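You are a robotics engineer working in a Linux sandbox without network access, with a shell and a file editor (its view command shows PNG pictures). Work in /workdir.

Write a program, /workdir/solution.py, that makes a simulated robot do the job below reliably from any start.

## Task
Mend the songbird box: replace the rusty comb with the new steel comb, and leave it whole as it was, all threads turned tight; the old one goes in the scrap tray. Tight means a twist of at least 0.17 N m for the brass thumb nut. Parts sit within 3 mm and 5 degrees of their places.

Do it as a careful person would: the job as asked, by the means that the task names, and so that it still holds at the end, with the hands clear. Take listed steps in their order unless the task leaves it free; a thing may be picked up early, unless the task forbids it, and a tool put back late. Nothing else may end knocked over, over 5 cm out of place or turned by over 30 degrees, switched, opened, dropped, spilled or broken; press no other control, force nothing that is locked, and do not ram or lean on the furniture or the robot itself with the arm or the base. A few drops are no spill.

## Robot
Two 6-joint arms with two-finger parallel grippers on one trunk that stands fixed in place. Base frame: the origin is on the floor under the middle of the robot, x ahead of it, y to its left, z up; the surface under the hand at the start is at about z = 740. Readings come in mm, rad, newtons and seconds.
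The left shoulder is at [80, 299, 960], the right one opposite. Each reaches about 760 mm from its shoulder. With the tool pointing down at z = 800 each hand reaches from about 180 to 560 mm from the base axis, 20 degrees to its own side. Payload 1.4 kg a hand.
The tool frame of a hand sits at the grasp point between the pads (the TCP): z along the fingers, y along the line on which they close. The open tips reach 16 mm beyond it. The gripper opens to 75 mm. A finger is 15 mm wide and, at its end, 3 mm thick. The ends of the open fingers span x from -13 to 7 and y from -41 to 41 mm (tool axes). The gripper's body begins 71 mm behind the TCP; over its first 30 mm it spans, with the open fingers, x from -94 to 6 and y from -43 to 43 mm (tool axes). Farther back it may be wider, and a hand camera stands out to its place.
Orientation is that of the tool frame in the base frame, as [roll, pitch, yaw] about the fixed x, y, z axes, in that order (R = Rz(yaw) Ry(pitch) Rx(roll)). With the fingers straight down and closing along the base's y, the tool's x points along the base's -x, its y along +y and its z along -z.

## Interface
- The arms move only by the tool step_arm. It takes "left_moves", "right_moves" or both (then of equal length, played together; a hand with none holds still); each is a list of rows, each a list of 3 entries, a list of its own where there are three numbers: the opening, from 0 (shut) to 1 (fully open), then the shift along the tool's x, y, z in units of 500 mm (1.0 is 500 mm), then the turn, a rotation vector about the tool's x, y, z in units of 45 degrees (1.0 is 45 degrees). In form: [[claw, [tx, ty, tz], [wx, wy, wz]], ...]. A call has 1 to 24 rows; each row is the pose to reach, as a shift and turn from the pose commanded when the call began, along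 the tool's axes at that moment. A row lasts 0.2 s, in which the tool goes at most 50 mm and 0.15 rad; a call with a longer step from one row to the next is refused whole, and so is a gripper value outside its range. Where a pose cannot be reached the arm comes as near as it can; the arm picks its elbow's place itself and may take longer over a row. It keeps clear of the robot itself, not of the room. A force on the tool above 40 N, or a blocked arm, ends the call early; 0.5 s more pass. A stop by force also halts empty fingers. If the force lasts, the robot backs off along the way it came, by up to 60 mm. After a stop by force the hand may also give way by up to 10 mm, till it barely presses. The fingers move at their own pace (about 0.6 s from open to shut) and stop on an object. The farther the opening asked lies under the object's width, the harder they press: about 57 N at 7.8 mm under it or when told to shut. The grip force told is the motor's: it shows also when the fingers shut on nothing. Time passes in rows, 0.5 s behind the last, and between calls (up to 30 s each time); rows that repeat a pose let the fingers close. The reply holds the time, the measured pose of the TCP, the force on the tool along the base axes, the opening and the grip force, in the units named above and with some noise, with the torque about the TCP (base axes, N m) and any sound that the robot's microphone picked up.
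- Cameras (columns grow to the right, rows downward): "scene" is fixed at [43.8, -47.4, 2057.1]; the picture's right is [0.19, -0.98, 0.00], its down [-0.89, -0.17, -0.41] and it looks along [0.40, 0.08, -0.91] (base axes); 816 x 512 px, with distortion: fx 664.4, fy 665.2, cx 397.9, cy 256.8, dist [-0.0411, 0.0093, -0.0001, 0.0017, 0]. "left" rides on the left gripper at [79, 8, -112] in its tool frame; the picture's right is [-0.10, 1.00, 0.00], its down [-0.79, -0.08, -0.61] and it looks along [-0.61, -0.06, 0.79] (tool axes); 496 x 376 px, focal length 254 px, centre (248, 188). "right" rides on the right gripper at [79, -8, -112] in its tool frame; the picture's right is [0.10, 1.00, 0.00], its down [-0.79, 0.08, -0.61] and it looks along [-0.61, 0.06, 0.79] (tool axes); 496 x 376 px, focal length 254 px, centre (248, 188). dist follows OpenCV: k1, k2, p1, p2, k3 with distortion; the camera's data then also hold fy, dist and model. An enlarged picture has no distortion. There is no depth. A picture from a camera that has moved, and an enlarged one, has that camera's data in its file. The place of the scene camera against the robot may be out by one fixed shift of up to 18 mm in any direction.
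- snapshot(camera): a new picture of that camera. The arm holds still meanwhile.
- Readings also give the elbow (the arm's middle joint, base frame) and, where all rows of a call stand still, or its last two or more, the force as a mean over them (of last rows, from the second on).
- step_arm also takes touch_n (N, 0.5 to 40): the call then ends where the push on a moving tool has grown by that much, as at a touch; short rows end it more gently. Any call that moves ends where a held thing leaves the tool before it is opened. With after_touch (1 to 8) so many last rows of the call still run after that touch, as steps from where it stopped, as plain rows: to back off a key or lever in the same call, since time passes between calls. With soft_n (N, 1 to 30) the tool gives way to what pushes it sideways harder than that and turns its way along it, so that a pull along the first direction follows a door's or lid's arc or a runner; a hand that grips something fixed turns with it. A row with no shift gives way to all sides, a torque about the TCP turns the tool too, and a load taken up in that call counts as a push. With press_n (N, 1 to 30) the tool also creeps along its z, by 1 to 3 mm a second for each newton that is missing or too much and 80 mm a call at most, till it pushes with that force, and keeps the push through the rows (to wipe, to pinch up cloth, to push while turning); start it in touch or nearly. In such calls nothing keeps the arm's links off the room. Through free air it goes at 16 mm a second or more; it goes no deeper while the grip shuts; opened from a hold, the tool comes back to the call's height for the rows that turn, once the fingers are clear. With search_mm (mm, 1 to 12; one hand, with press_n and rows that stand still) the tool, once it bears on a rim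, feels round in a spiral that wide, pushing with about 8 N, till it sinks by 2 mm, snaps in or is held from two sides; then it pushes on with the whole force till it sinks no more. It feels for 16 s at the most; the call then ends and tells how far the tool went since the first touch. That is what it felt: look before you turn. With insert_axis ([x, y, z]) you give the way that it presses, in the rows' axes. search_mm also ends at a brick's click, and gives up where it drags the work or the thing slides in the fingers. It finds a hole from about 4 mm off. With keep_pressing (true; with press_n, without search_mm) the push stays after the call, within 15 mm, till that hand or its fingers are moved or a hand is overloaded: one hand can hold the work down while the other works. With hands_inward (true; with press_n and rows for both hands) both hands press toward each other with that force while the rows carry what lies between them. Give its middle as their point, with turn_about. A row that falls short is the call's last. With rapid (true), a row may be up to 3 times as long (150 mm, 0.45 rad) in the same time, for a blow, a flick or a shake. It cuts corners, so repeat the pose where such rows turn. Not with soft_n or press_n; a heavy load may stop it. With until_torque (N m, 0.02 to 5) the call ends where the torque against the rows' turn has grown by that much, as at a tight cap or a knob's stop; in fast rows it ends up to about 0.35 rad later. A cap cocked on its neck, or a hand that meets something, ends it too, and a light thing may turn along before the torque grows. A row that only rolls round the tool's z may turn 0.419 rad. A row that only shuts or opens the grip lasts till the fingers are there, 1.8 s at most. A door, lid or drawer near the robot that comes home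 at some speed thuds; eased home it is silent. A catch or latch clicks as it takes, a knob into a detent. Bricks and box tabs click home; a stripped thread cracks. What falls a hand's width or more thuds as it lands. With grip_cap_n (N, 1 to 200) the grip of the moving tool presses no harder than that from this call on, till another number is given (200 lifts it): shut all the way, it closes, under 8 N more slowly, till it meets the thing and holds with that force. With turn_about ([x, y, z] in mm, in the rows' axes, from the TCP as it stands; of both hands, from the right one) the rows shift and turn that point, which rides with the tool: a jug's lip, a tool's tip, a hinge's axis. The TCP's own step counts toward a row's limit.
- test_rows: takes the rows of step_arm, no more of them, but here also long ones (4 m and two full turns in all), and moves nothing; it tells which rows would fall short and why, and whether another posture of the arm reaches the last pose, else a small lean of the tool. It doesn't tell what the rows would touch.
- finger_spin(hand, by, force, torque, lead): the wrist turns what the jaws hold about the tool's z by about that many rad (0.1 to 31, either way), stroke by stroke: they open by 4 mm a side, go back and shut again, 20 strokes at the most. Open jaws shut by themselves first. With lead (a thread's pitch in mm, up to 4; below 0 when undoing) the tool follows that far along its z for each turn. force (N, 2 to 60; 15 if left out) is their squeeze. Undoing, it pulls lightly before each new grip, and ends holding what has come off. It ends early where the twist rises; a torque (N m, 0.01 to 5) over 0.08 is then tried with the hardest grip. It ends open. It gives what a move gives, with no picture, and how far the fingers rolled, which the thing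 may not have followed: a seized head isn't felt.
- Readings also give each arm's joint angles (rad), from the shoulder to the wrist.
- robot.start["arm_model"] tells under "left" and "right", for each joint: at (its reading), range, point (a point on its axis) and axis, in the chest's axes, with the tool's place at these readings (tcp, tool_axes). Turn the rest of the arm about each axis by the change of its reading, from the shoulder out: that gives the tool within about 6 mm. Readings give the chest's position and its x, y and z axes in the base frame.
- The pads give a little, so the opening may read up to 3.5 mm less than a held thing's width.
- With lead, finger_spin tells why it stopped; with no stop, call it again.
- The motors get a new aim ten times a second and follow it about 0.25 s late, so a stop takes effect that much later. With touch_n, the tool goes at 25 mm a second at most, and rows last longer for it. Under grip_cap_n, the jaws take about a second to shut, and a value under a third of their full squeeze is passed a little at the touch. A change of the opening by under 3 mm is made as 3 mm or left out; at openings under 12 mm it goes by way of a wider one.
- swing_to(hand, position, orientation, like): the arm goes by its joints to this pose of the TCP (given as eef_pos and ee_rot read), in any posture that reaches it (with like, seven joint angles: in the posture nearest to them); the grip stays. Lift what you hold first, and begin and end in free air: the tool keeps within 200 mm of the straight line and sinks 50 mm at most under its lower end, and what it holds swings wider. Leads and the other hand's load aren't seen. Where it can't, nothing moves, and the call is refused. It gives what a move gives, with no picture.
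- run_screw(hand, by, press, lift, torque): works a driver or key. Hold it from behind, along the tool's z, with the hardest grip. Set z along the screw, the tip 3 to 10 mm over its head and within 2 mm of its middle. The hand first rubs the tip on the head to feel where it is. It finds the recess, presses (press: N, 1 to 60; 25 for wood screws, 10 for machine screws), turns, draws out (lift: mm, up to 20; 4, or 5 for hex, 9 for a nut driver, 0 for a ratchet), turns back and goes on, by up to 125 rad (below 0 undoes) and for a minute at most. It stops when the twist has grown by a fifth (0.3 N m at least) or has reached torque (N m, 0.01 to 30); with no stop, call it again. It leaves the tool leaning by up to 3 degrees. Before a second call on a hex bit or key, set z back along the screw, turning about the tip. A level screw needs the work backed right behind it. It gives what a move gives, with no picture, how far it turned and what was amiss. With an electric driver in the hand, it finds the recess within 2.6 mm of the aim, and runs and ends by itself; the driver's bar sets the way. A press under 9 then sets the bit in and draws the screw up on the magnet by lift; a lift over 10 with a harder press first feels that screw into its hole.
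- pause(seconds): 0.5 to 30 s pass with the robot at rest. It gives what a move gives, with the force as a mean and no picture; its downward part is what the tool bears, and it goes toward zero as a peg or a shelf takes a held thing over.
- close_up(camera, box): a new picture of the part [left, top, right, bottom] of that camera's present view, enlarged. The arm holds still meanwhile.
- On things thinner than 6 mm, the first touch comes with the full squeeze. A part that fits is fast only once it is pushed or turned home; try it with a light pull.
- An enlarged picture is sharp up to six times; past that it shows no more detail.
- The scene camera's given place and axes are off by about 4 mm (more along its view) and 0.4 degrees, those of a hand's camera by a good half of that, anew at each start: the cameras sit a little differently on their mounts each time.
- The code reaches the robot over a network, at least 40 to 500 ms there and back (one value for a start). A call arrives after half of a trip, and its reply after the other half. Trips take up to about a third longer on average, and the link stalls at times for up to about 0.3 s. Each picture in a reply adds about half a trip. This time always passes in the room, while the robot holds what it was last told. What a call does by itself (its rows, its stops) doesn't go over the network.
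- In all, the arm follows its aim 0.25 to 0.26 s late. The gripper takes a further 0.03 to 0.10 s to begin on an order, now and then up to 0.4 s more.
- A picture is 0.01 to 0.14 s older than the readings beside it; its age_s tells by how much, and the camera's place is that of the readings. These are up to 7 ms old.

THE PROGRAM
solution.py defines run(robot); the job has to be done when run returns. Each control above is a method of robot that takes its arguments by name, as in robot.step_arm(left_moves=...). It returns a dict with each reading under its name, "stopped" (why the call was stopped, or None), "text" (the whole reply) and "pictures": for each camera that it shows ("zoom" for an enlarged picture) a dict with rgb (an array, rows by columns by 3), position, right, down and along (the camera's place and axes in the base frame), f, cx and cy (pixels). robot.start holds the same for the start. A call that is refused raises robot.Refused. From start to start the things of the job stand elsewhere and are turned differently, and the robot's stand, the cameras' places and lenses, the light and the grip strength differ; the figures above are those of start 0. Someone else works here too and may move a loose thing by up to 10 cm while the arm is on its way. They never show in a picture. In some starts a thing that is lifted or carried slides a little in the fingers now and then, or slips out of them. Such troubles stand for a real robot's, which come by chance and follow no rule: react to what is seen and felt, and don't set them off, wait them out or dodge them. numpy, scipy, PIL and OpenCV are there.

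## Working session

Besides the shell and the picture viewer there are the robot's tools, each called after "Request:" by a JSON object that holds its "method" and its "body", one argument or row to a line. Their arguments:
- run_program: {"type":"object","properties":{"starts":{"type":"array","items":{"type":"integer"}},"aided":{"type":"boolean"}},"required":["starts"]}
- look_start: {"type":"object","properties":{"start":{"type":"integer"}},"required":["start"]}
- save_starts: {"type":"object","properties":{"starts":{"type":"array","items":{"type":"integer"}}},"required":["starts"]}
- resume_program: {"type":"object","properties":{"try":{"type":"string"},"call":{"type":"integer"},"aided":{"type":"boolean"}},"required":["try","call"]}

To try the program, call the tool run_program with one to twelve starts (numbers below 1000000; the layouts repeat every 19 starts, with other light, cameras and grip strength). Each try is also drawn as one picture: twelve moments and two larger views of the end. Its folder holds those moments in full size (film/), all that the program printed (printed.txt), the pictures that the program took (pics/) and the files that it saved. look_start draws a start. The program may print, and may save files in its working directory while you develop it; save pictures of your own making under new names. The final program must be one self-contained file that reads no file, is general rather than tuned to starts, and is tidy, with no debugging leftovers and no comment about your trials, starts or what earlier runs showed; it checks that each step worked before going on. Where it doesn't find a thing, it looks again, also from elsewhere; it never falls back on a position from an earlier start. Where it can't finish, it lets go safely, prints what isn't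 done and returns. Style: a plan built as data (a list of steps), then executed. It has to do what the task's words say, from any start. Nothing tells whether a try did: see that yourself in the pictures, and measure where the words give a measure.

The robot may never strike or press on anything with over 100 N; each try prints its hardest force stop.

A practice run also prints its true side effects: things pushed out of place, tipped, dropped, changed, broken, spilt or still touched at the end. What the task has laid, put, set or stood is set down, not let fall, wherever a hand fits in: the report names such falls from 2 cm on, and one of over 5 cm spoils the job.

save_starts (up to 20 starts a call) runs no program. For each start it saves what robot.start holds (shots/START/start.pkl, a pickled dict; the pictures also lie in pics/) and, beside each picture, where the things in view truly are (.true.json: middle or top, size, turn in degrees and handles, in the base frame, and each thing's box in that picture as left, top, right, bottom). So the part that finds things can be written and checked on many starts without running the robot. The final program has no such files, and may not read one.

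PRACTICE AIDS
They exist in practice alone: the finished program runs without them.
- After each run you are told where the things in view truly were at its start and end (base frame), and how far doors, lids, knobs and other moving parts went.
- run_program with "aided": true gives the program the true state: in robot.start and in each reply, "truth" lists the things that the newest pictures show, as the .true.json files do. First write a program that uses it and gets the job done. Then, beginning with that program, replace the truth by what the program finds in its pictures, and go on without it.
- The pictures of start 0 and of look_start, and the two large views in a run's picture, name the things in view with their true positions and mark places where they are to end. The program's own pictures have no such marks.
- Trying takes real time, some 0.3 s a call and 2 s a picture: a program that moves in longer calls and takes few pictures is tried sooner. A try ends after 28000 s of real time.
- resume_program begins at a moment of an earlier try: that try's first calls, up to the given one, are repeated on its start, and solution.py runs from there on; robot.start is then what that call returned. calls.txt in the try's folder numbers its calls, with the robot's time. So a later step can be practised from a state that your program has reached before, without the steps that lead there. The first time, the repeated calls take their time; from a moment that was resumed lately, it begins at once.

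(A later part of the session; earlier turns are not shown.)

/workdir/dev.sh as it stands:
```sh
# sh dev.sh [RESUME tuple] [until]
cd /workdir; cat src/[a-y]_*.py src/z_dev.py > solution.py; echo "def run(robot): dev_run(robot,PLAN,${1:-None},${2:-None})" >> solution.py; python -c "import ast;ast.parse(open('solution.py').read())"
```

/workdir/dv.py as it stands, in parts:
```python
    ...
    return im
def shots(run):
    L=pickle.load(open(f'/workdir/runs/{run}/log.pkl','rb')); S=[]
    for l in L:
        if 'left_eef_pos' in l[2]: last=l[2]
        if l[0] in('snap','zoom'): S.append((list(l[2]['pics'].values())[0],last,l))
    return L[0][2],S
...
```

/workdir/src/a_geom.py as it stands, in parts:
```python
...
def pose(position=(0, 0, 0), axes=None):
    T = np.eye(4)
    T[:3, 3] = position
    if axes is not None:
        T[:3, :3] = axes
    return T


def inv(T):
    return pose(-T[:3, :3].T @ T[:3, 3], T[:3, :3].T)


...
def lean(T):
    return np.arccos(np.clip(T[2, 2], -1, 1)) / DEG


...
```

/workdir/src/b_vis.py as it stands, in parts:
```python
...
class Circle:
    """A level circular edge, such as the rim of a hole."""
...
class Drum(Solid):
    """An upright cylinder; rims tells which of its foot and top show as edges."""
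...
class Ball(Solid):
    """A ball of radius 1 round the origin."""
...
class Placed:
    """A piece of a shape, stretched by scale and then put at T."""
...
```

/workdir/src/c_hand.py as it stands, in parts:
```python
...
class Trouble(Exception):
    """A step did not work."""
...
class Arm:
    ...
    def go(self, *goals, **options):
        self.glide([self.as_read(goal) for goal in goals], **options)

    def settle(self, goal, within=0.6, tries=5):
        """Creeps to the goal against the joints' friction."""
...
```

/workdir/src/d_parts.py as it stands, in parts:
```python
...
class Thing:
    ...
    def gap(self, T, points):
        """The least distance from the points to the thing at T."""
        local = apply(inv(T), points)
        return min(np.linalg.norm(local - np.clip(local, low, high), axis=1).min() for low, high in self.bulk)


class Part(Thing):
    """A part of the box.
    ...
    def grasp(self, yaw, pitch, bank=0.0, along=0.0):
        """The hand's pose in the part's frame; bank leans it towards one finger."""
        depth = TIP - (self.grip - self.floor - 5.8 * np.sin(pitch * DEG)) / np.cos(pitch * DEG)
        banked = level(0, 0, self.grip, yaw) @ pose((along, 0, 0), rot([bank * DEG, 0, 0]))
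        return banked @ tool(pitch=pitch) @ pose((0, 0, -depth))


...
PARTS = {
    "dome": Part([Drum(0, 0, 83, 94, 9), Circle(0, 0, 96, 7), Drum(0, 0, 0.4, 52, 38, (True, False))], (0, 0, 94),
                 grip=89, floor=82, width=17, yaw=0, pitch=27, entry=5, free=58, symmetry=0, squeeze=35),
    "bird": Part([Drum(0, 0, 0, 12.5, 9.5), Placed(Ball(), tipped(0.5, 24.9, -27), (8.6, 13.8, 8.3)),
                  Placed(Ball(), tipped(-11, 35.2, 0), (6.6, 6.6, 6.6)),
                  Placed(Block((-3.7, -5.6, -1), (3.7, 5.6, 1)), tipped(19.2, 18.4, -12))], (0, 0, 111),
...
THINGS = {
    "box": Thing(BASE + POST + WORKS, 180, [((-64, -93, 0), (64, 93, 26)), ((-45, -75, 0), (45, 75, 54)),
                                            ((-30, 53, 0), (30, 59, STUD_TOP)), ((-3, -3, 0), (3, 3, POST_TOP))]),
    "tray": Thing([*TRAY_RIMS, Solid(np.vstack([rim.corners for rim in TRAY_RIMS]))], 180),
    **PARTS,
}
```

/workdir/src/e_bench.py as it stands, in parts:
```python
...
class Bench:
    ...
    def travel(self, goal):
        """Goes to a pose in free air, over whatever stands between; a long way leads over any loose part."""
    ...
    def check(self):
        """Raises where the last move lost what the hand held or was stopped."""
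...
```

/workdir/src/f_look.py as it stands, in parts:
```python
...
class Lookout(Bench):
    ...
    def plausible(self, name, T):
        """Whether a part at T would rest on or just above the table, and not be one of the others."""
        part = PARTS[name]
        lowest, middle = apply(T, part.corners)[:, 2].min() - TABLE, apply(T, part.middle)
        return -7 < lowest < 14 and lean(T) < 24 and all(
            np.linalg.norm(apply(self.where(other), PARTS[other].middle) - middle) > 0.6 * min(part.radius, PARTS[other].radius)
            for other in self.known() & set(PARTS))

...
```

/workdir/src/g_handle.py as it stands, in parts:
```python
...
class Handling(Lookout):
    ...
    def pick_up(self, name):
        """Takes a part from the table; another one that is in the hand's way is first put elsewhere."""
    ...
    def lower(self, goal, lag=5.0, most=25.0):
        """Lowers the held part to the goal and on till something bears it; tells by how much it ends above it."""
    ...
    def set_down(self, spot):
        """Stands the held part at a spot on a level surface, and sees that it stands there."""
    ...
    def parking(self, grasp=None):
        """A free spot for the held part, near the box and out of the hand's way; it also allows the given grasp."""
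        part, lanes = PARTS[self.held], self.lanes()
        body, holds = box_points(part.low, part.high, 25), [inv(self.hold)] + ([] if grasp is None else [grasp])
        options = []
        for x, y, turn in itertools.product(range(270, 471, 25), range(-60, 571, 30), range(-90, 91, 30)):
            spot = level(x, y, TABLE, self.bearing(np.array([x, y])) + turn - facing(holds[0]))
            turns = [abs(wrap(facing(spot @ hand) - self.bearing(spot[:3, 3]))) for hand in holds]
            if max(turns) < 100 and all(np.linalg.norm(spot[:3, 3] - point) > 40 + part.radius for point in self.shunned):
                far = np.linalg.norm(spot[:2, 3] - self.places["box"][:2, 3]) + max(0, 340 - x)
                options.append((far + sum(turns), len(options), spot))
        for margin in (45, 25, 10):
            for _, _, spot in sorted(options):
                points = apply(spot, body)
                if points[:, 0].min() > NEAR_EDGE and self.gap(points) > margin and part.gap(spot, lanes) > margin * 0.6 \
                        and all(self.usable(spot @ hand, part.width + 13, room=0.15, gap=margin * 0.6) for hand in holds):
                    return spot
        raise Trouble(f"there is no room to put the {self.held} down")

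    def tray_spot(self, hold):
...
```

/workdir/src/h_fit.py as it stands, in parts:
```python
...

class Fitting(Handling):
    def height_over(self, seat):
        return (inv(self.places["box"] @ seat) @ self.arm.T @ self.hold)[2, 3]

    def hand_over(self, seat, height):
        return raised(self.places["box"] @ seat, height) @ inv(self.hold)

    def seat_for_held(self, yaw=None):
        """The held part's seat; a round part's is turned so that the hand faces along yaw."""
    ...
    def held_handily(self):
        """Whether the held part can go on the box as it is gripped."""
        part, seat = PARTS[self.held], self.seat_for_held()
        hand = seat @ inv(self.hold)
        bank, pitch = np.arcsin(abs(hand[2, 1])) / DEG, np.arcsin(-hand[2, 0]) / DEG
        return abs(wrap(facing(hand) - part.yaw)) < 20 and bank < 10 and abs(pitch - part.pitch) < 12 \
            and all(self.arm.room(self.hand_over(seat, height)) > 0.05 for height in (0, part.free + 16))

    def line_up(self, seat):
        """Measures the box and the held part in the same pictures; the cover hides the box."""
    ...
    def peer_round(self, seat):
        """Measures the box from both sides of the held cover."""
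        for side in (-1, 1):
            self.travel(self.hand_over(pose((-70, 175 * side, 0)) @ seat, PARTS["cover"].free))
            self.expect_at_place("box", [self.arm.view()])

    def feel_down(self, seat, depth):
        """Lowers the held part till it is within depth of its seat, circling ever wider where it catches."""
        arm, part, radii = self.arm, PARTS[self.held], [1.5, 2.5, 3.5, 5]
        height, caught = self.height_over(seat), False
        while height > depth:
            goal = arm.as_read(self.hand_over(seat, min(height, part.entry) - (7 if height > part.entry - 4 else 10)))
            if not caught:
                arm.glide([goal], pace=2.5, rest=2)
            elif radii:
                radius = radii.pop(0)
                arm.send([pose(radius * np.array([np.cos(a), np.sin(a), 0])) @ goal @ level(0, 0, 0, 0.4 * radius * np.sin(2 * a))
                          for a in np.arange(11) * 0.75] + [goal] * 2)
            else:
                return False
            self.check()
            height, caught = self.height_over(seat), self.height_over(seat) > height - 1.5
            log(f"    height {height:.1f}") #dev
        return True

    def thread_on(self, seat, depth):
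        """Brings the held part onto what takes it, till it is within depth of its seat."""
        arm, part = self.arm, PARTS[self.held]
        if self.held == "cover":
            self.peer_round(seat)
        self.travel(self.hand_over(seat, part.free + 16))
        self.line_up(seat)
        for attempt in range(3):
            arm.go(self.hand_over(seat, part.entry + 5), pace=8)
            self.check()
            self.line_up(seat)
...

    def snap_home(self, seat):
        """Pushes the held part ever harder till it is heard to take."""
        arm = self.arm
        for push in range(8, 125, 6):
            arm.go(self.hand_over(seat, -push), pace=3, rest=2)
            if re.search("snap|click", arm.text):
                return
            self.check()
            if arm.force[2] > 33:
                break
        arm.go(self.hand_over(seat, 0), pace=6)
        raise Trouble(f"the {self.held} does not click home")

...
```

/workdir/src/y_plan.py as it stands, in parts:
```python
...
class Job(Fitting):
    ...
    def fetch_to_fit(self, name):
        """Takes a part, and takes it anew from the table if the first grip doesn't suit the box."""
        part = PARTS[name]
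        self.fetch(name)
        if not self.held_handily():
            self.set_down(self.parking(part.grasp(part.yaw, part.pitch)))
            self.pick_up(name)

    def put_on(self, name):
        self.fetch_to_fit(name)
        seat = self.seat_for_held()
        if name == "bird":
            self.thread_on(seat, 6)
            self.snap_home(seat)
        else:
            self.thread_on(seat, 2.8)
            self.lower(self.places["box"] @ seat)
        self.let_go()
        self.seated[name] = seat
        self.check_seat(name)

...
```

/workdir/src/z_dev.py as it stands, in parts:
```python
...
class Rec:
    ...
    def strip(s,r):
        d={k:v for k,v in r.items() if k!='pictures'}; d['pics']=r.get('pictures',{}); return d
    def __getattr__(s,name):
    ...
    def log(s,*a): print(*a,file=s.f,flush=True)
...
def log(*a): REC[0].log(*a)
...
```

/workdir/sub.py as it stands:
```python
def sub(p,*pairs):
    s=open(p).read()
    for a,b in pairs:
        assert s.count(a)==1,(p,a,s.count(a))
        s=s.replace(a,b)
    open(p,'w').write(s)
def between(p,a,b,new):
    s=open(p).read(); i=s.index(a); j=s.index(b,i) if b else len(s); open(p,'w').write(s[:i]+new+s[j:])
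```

```bash
cd /workdir && grep -v grain runs/026_start135/dbg.txt | awk '/left the tool/{c=26} c-->0' | cut -c1-150; grep -v grain runs/026_start131/dbg.txt | awk '/left the tool/{c=14} c-->0' | cut -c1-150
```

```text
#277 3r  t=530 p=[551.0, 196.8, 856.3] F=[-2.7, 0.5, -1.1] Tz=-0.02 w=0.0 stopped in row 3 (left hand): the held thing left the tool; the commanded po
#278 3r  t=532 p=[551.0, 196.5, 856.3] F=[0.4, -0.1, -0.2] Tz=0.0 w=0.0 
!! TROUBLE take the far nut off the far nut slipped out of the fingers
== step 8r278 at call 278 real 1101s cpu 45s: recover
#279 2r  t=533 p=[551.0, 196.5, 856.3] F=[-1.2, 1.2, -0.3] Tz=-0.02 w=0.0 
#280 3r  t=534 p=[551.0, 196.3, 856.3] F=[0.3, -0.3, -0.2] Tz=0.01 w=28.1 
#281 9r  t=537 p=[544.2, 199.0, 911.6] F=[-10.1, 2.0, -2.6] Tz=0.0 w=28.1 
#282 17r  t=541 p=[544.0, 209.1, 874.1] F=[1.3, -0.8, -0.6] Tz=0.02 w=28.1 
  sight box fit49 pic[101, 102] share=0.65 n=1659 d=[ 0.29  1.55  1.27  0.09  0.07 -0.23]
    gauge far nut share 0.27 n 279 [-4.51 -4.15 -1.36  3.61 -5.44  0.  ]
#285 11r  t=545 p=[443.8, 237.1, 943.1] F=[4.6, -0.4, 1.1] Tz=-0.03 w=0.0 
    guess True (627,236,740,0|0) -> (628,235,740,-0|0) 0.55 196
    guess True (521,353,740,0|0) -> (522,353,740,0|0) 0.15 157
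    guess False (521,353,740,0|0) -> (524,355,742,-0|7) 0.01 157
    guess True (559,-110,740,0|0) -> (558,-109,740,-0|0) 0.27 162
    guess False (559,-110,740,0|0) -> (560,-111,740,0|6) 0.19 166
    guess True (745,293,740,0|0) -> (731,302,740,0|0) 0.21 175
    guess False (745,293,740,0|0) -> (741,293,735,0|6) 0.15 160
    guess True (592,371,740,0|0) -> (592,374,740,0|0) 0.30 149
    guess False (592,371,740,0|0) -> (592,375,738,0|6) 0.23 149
    guess True (732,265,740,0|0) -> (732,237,740,-0|0) 0.23 172
    guess False (732,265,740,0|0) -> (733,263,742,-0|9) 0.15 163
#293 17r  t=553 p=[568.9, 224.7, 858.7] F=[9.1, -1.3, 0.8] Tz=-0.07 w=0.0 
    guess True (629,233,740,0|0) -> (629,233,739,0|0) 0.55 191
  sight far nut fit50 pic[110] share=0.65 n=191 d=[-0.01 -0.   -1.25 -0.02  0.1   0.01]
#295 8r  t=556 p=[619.9, 232.6, 808.2] F=[-2.8, -0.3, 0.8] Tz=0.02 w=35.9 
#335 17r  t=609 p=[527.5, 246.9, 865.8] F=[-1.4, 1.1, 2.2] Tz=0.04 w=0.0 stopped in row 4 (left hand): the held thing left the tool; the commanded pos
#336 3r  t=610 p=[527.7, 246.5, 866.4] F=[-3.4, 0.7, -0.4] Tz=-0.02 w=0.0 
!! TROUBLE take the bar off the bar slipped out of the fingers
== step 9r336 at call 336 real 1217s cpu 50s: recover
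#337 2r  t=611 p=[528.2, 246.1, 867.3] F=[-1.7, -0.9, -0.7] Tz=-0.02 w=0.0 
#338 3r  t=613 p=[528.1, 245.7, 867.3] F=[1.2, 0.3, 0.3] Tz=-0.03 w=28.1 
#339 9r  t=615 p=[526.0, 244.4, 929.1] F=[-1.5, 1.1, -0.5] Tz=-0.03 w=28.1 
#340 21r  t=620 p=[413.3, 273.1, 943.6] F=[2.9, -0.5, 0.8] Tz=0.03 w=0.0 
    guess True (524,286,740,7|0) -> (526,287,739,6|0) 0.64 148
    guess True (549,338,740,-35|0) -> (549,339,740,-37|0) 0.38 142
    guess True (563,223,740,-7|0) -> (573,198,740,-0|0) 0.64 131
    guess True (531,234,740,21|0) -> (555,198,740,0|0) 0.57 130
#343 12r  t=625 p=[497.6, 189.2, 874.6] F=[-6.0, 2.3, -0.6] Tz=-0.06 w=0.0 
    guess True (577,231,740,0|0) -> (557,232,740,-0|0) 0.39 158
    guess True (518,186,740,-90|0) -> (518,184,740,-90|0) 0.48 172
    guess True (630,165,740,-83|0) -> (614,171,740,-99|0) 0.25 142
    guess True (574,144,740,-14|0) -> (578,146,740,-11|0) 0.29 154
#345 12r  t=629 p=[434.5, 264.2, 899.9] F=[4.1, -0.8, 0.9] Tz=0.05 w=0.0 
    guess True (524,288,740,7|0) -> (523,287,740,6|0) 0.70 150
    guess True (548,340,740,-35|0) -> (548,340,740,-37|0) 0.38 140
    guess True (545,246,740,-7|0) -> (582,224,741,-0|0) 0.35 128
    guess True (531,232,740,21|0) -> (574,203,741,0|0) 0.37 130
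#348 9r  t=633 p=[479.4, 273.2, 838.1] F=[-1.7, 0.5, 0.2] Tz=-0.03 w=0.0 
    guess True (521,289,740,7|0) -> (522,287,741,6|0) 0.53 158
    guess True (549,341,740,-42|0) -> (546,337,740,-37|0) 0.41 125
    guess True (552,222,740,21|0) -> (575,207,740,-0|0) 0.38 140
#881 23r  t=1218 p=[353.1, 159.1, 995.4] F=[0.2, -0.3, -0.5] Tz=-0.03 w=0.0 stopped in row 5 (left hand): the held thing left the tool; the commanded 
#882 3r  t=1219 p=[353.1, 159.1, 995.4] F=[0.1, -0.1, 0.0] Tz=0.02 w=0.0 
!! TROUBLE put the dome on the dome slipped out of the fingers
== step 17r882 at call 882 real 4388s cpu 208s: recover
#883 2r  t=1220 p=[353.1, 159.1, 995.4] F=[-0.1, 0.3, 0.0] Tz=0.06 w=0.0 
#884 3r  t=1222 p=[353.1, 159.1, 995.4] F=[-0.3, 0.3, -0.3] Tz=0.01 w=27.9 
#885 7r  t=1225 p=[285.6, 206.2, 975.1] F=[1.2, -1.0, 0.8] Tz=0.0 w=0.3 
    guess True (357,134,740,0|0) -> (356,133,740,-0|0) 0.62 202
#888 8r  t=1228 p=[287.3, 151.1, 911.4] F=[1.3, -0.7, 1.2] Tz=0.01 w=0.3 
    guess True (352,134,740,0|0) -> (354,133,740,-0|0) 0.48 204
#890 11r  t=1232 p=[279.3, 260.0, 970.0] F=[-0.3, -0.2, -1.4] Tz=0.01 w=0.3 
    guess True (358,134,740,0|0) -> (357,134,740,-0|0) 0.64 200
#893 11r  t=1236 p=[287.2, 152.5, 910.9] F=[0.7, 0.0, 0.9] Tz=-0.04 w=0.3 
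    guess True (353,134,740,0|0) -> (354,133,740,-0|0) 0.48 204
```

```bash
cd /workdir && for d in runs/02[1-6]_start*; do grep -H -B4 "left the tool" $d/dbg.txt | grep "#" | tail -3 | sed 's/runs.//; s/.dbg.txt//; s/ F=.* w=/ w=/' | cut -c1-110; done
```

```text
024_start107-#447 6r  t=731 p=[337.4, 213.5, 769.7] w=23.0 
024_start107-#448 3r  t=732 p=[337.7, 213.2, 781.4] w=23.0 
024_start107:#450 24r  t=734 p=[336.9, 212.2, 872.8] w=0.0 stopped in row 4 (left hand): the held thing left t
024_start108-#504 5r  t=1010 p=[367.8, 391.6, 834.5] w=31.4 
024_start108-#505 5r  t=1012 p=[367.3, 391.1, 842.5] w=31.4 
024_start108:#506 2r  t=1014 p=[372.6, 393.1, 851.2] w=0.0 stopped in row 2 (left hand): the held thing left t
025_start114:#198 13r  t=304 p=[518.6, 246.8, 828.7] w=0.0 stopped in row 9 (left hand): the held thing left t
025_start114-#216 12r  t=324 p=[504.5, 242.2, 825.5] w=36.1 
025_start114:#219 13r  t=327 p=[516.8, 243.0, 828.6] w=0.0 stopped in row 8 (left hand): the held thing left t
025_start119-#316 4r  t=555 p=[596.4, 406.3, 777.4] w=17.3 stops so far: 1, the hardest at 40 N
025_start119-#317 2r  t=556 p=[596.7, 406.2, 785.8] w=17.3 stops so far: 1, the hardest at 40 N
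025_start119:#319 24r  t=560 p=[567.3, 355.1, 848.5] w=0.0 stops so far: 1, the hardest at 40 N | stopped in r
025_start120-#155 11r  t=307 p=[503.9, 193.1, 828.6] w=33.8 
025_start120:#158 13r  t=311 p=[523.2, 186.1, 834.0] w=0.0 stopped in row 8 (left hand): the held thing left t
026_start126-#149 3r  t=197 p=[478.5, 239.7, 851.7] w=31.2 
026_start126-#150 6r  t=199 p=[477.9, 239.8, 855.9] w=31.2 
026_start126:#151 4r  t=201 p=[476.7, 239.8, 876.5] w=0.0 stopped in row 4 (left hand): the held thing left th
026_start131-#878 5r  t=1212 p=[351.9, 158.6, 838.5] w=17.1 
026_start131-#879 3r  t=1214 p=[351.1, 158.7, 851.3] w=17.1 
026_start131:#881 23r  t=1218 p=[353.1, 159.1, 995.4] w=0.0 stopped in row 5 (left hand): the held thing left 
026_start135-#276 5r  t=529 p=[552.7, 196.9, 844.5] w=23.5 
026_start135:#277 3r  t=530 p=[551.0, 196.8, 856.3] w=0.0 stopped in row 3 (left hand): the held thing left th
026_start135:#335 17r  t=609 p=[527.5, 246.9, 865.8] w=0.0 stopped in row 4 (left hand): the held thing left t
```

```bash
cd /workdir && cat > /tmp/e3.py <<'EOF'
import sys; sys.path.insert(0,'/workdir')
from sub import *
sub('src/d_parts.py',
 ("""    "dome": Part([Drum(0, 0, 83, 94, 9), Circle(0, 0, 96, 7), Drum(0, 0, 0.4, 52, 38, (True, False))], (0, 0, 94),
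""","""    "dome": Part([Drum(0, 0, 82.8, 94.3, 9), Circle(0, 0, 96, 6.9), Drum(0, 0, 0.4, 48, 38, (True, False)),
                  Placed(Ball(), pose((0, 0, 48)), (37.8, 37.8, 34))], (0, 0, 94),
"""))
between('src/h_fit.py',"    def feel_down(self","    def snap_home",'''    def feel_down(self, seat, depth):
        """Lowers the held part till it catches or is within depth of its seat; tells whether it got there."""
        part, height, last = PARTS[self.held], self.height_over(seat), np.inf
        while depth < height < last - 1:
            self.arm.go(self.hand_over(seat, min(height, part.entry) - 9), pace=2.5, rest=2)
            self.check()
            height, last = self.height_over(seat), height
            log(f"    height {height:.1f}") #dev
        return height <= depth

    def thread_on(self, seat, depth):
        """Brings the held part onto what takes it, to within depth of its seat; where it catches, it is tried aside."""
        arm, part = self.arm, PARTS[self.held]
        if self.held == "cover":
            self.peer_round(seat)
        self.travel(self.hand_over(seat, part.free + 16))
        self.line_up(seat)
        for x, y in ASIDE:
            aim = pose((x, y, 0)) @ seat
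            arm.go(self.hand_over(aim, part.entry + 6), pace=8)
            self.check()
            self.line_up(seat)
            arm.settle(self.hand_over(aim, part.entry + 3), within=0.6)
            log("    peck", x, y, (inv(self.places["box"]) @ arm.T @ self.hold)[:2, 3] - seat[:2, 3]) #dev
            if self.feel_down(aim, depth):
                return
        raise Trouble(f"the {self.held} does not go on")

''')
sub('src/h_fit.py',("class Fitting(Handling):","""ASIDE = [(0, 0), (0, 0), (-1.2, 0), (1.2, 0), (0, -1.2), (0, 1.2), (0, 0), (-2.4, 0), (2.4, 0), (0, -2.4), (0, 2.4)]


class Fitting(Handling):"""))
sub('src/g_handle.py',("""        raise Trouble(f"there is no room to put the {self.held} down")
""","""        if grasp is not None:
            return self.parking()
        raise Trouble(f"there is no room to put the {self.held} down")
"""),("it also allows the given grasp.","if it can, it allows the given grasp."))
sub('src/y_plan.py',("""        if not self.held_handily():
            self.set_down(self.parking(part.grasp(part.yaw, part.pitch)))
            self.pick_up(name)
""","""        for _ in range(3):
            if not self.held_handily():
                self.set_down(self.parking(part.grasp(part.yaw, part.pitch)))
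                self.pick_up(name)
"""),
("""            self.lower(self.places["box"] @ seat)
""","""            height = self.lower(self.places["box"] @ seat)
            if name in ("cover", "dome"):
                self.arm.settle(self.hand_over(seat, height), within=0.7)
"""))
sub('src/f_look.py',("""        return -7 < lowest < 14 and lean(T) < 24 and all(""","""        on_box = "box" in self.lying and THINGS["box"].gap(self.places["box"], [middle]) < 3
        return -7 < lowest < 14 and lean(T) < 24 and not on_box and all("""))
# dev: keep pictures on disk only
sub('src/z_dev.py',("d['pics']=r.get('pictures',{}); return d","d['pics']={c:{**{k:v for k,v in p.items() if k!='rgb'},'file':f'{getattr(s,\"n\",0)-getattr(s,\"n0\",0):03d}_{c}.png','n':getattr(s,'n',0)} for c,p in r.get('pictures',{}).items()}; return d"))
EOF
python /tmp/e3.py; sh dev.sh; ls runs/023_start102/pics | head; head -3 runs/023_start102/dbg.txt; head -5 runs/023_start102/calls.txt
```

```text
362_zoom.json
362_zoom.png
364_zoom.json
364_zoom.png
369_left.json
369_left.png
370_zoom.json
370_zoom.png
372_zoom.json
372_zoom.png
== step 12 at call 315 real 0s cpu 0s: put the bar on
#316 18r  t=578 p=[351.1, 329.5, 804.7] F=[0.2, -0.6, 0.8] Tz=0.0 w=28.1 
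  sight bar fit0 pic[0] share=0.15 n=230 d=[ 1.75 -1.38  1.23 -0.05 -0.15 -0.06]
1 2.1 s step_arm
2 5.5 s step_arm
3 7.1 s step_arm
4 7.5 s snapshot
5 7.9 s close_up
```

```bash
cd /workdir && python - <<'EOF'
import sys; sys.path.insert(0,'/workdir')
from sub import *
sub('src/z_dev.py',("""'file':f'{getattr(s,"n",0)-getattr(s,"n0",0):03d}_{c}.png','n':getattr(s,'n',0)}""","""'file':f'{getattr(s,"n",0):03d}_{c}.png'}"""))
sub('dv.py',("def shots(run):","""class Lazy(dict):
    def __missing__(s,k):
        if k!='rgb': raise KeyError(k)
        return cv2.imread(f"/workdir/runs/{s['run']}/pics/{s['file']}")[:,:,::-1].copy()
def shots(run):"""),("S.append((list(l[2]['pics'].values())[0],last,l))","S.append((Lazy(list(l[2]['pics'].values())[0],run=run),last,l))"))
EOF
grep "== step 1[2567] " runs/026_start134/dbg.txt runs/026_start129/dbg.txt runs/026_start133/dbg.txt| cut -c1-70; sh dev.sh "('026_start134',15)"
```

```text
runs/026_start134/dbg.txt:== step 12 at call 420 real 1444s cpu 69s: p
runs/026_start134/dbg.txt:== step 15 at call 626 real 4163s cpu 194s: 
runs/026_start134/dbg.txt:== step 16 at call 668 real 4306s cpu 198s: 
runs/026_start134/dbg.txt:== step 17 at call 708 real 4460s cpu 202s: 
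runs/026_start129/dbg.txt:== step 12 at call 487 real 1332s cpu 61s: p
runs/026_start129/dbg.txt:== step 15 at call 919 real 4571s cpu 206s: 
runs/026_start129/dbg.txt:== step 16 at call 966 real 4687s cpu 210s: 
runs/026_start129/dbg.txt:== step 17 at call 1015 real 4810s cpu 215s:
runs/026_start133/dbg.txt:== step 12 at call 368 real 1337s cpu 60s: p
runs/026_start133/dbg.txt:== step 15 at call 550 real 3925s cpu 179s: 
runs/026_start133/dbg.txt:== step 16 at call 586 real 4053s cpu 183s: 
runs/026_start133/dbg.txt:== step 17 at call 623 real 4213s cpu 187s: 
```

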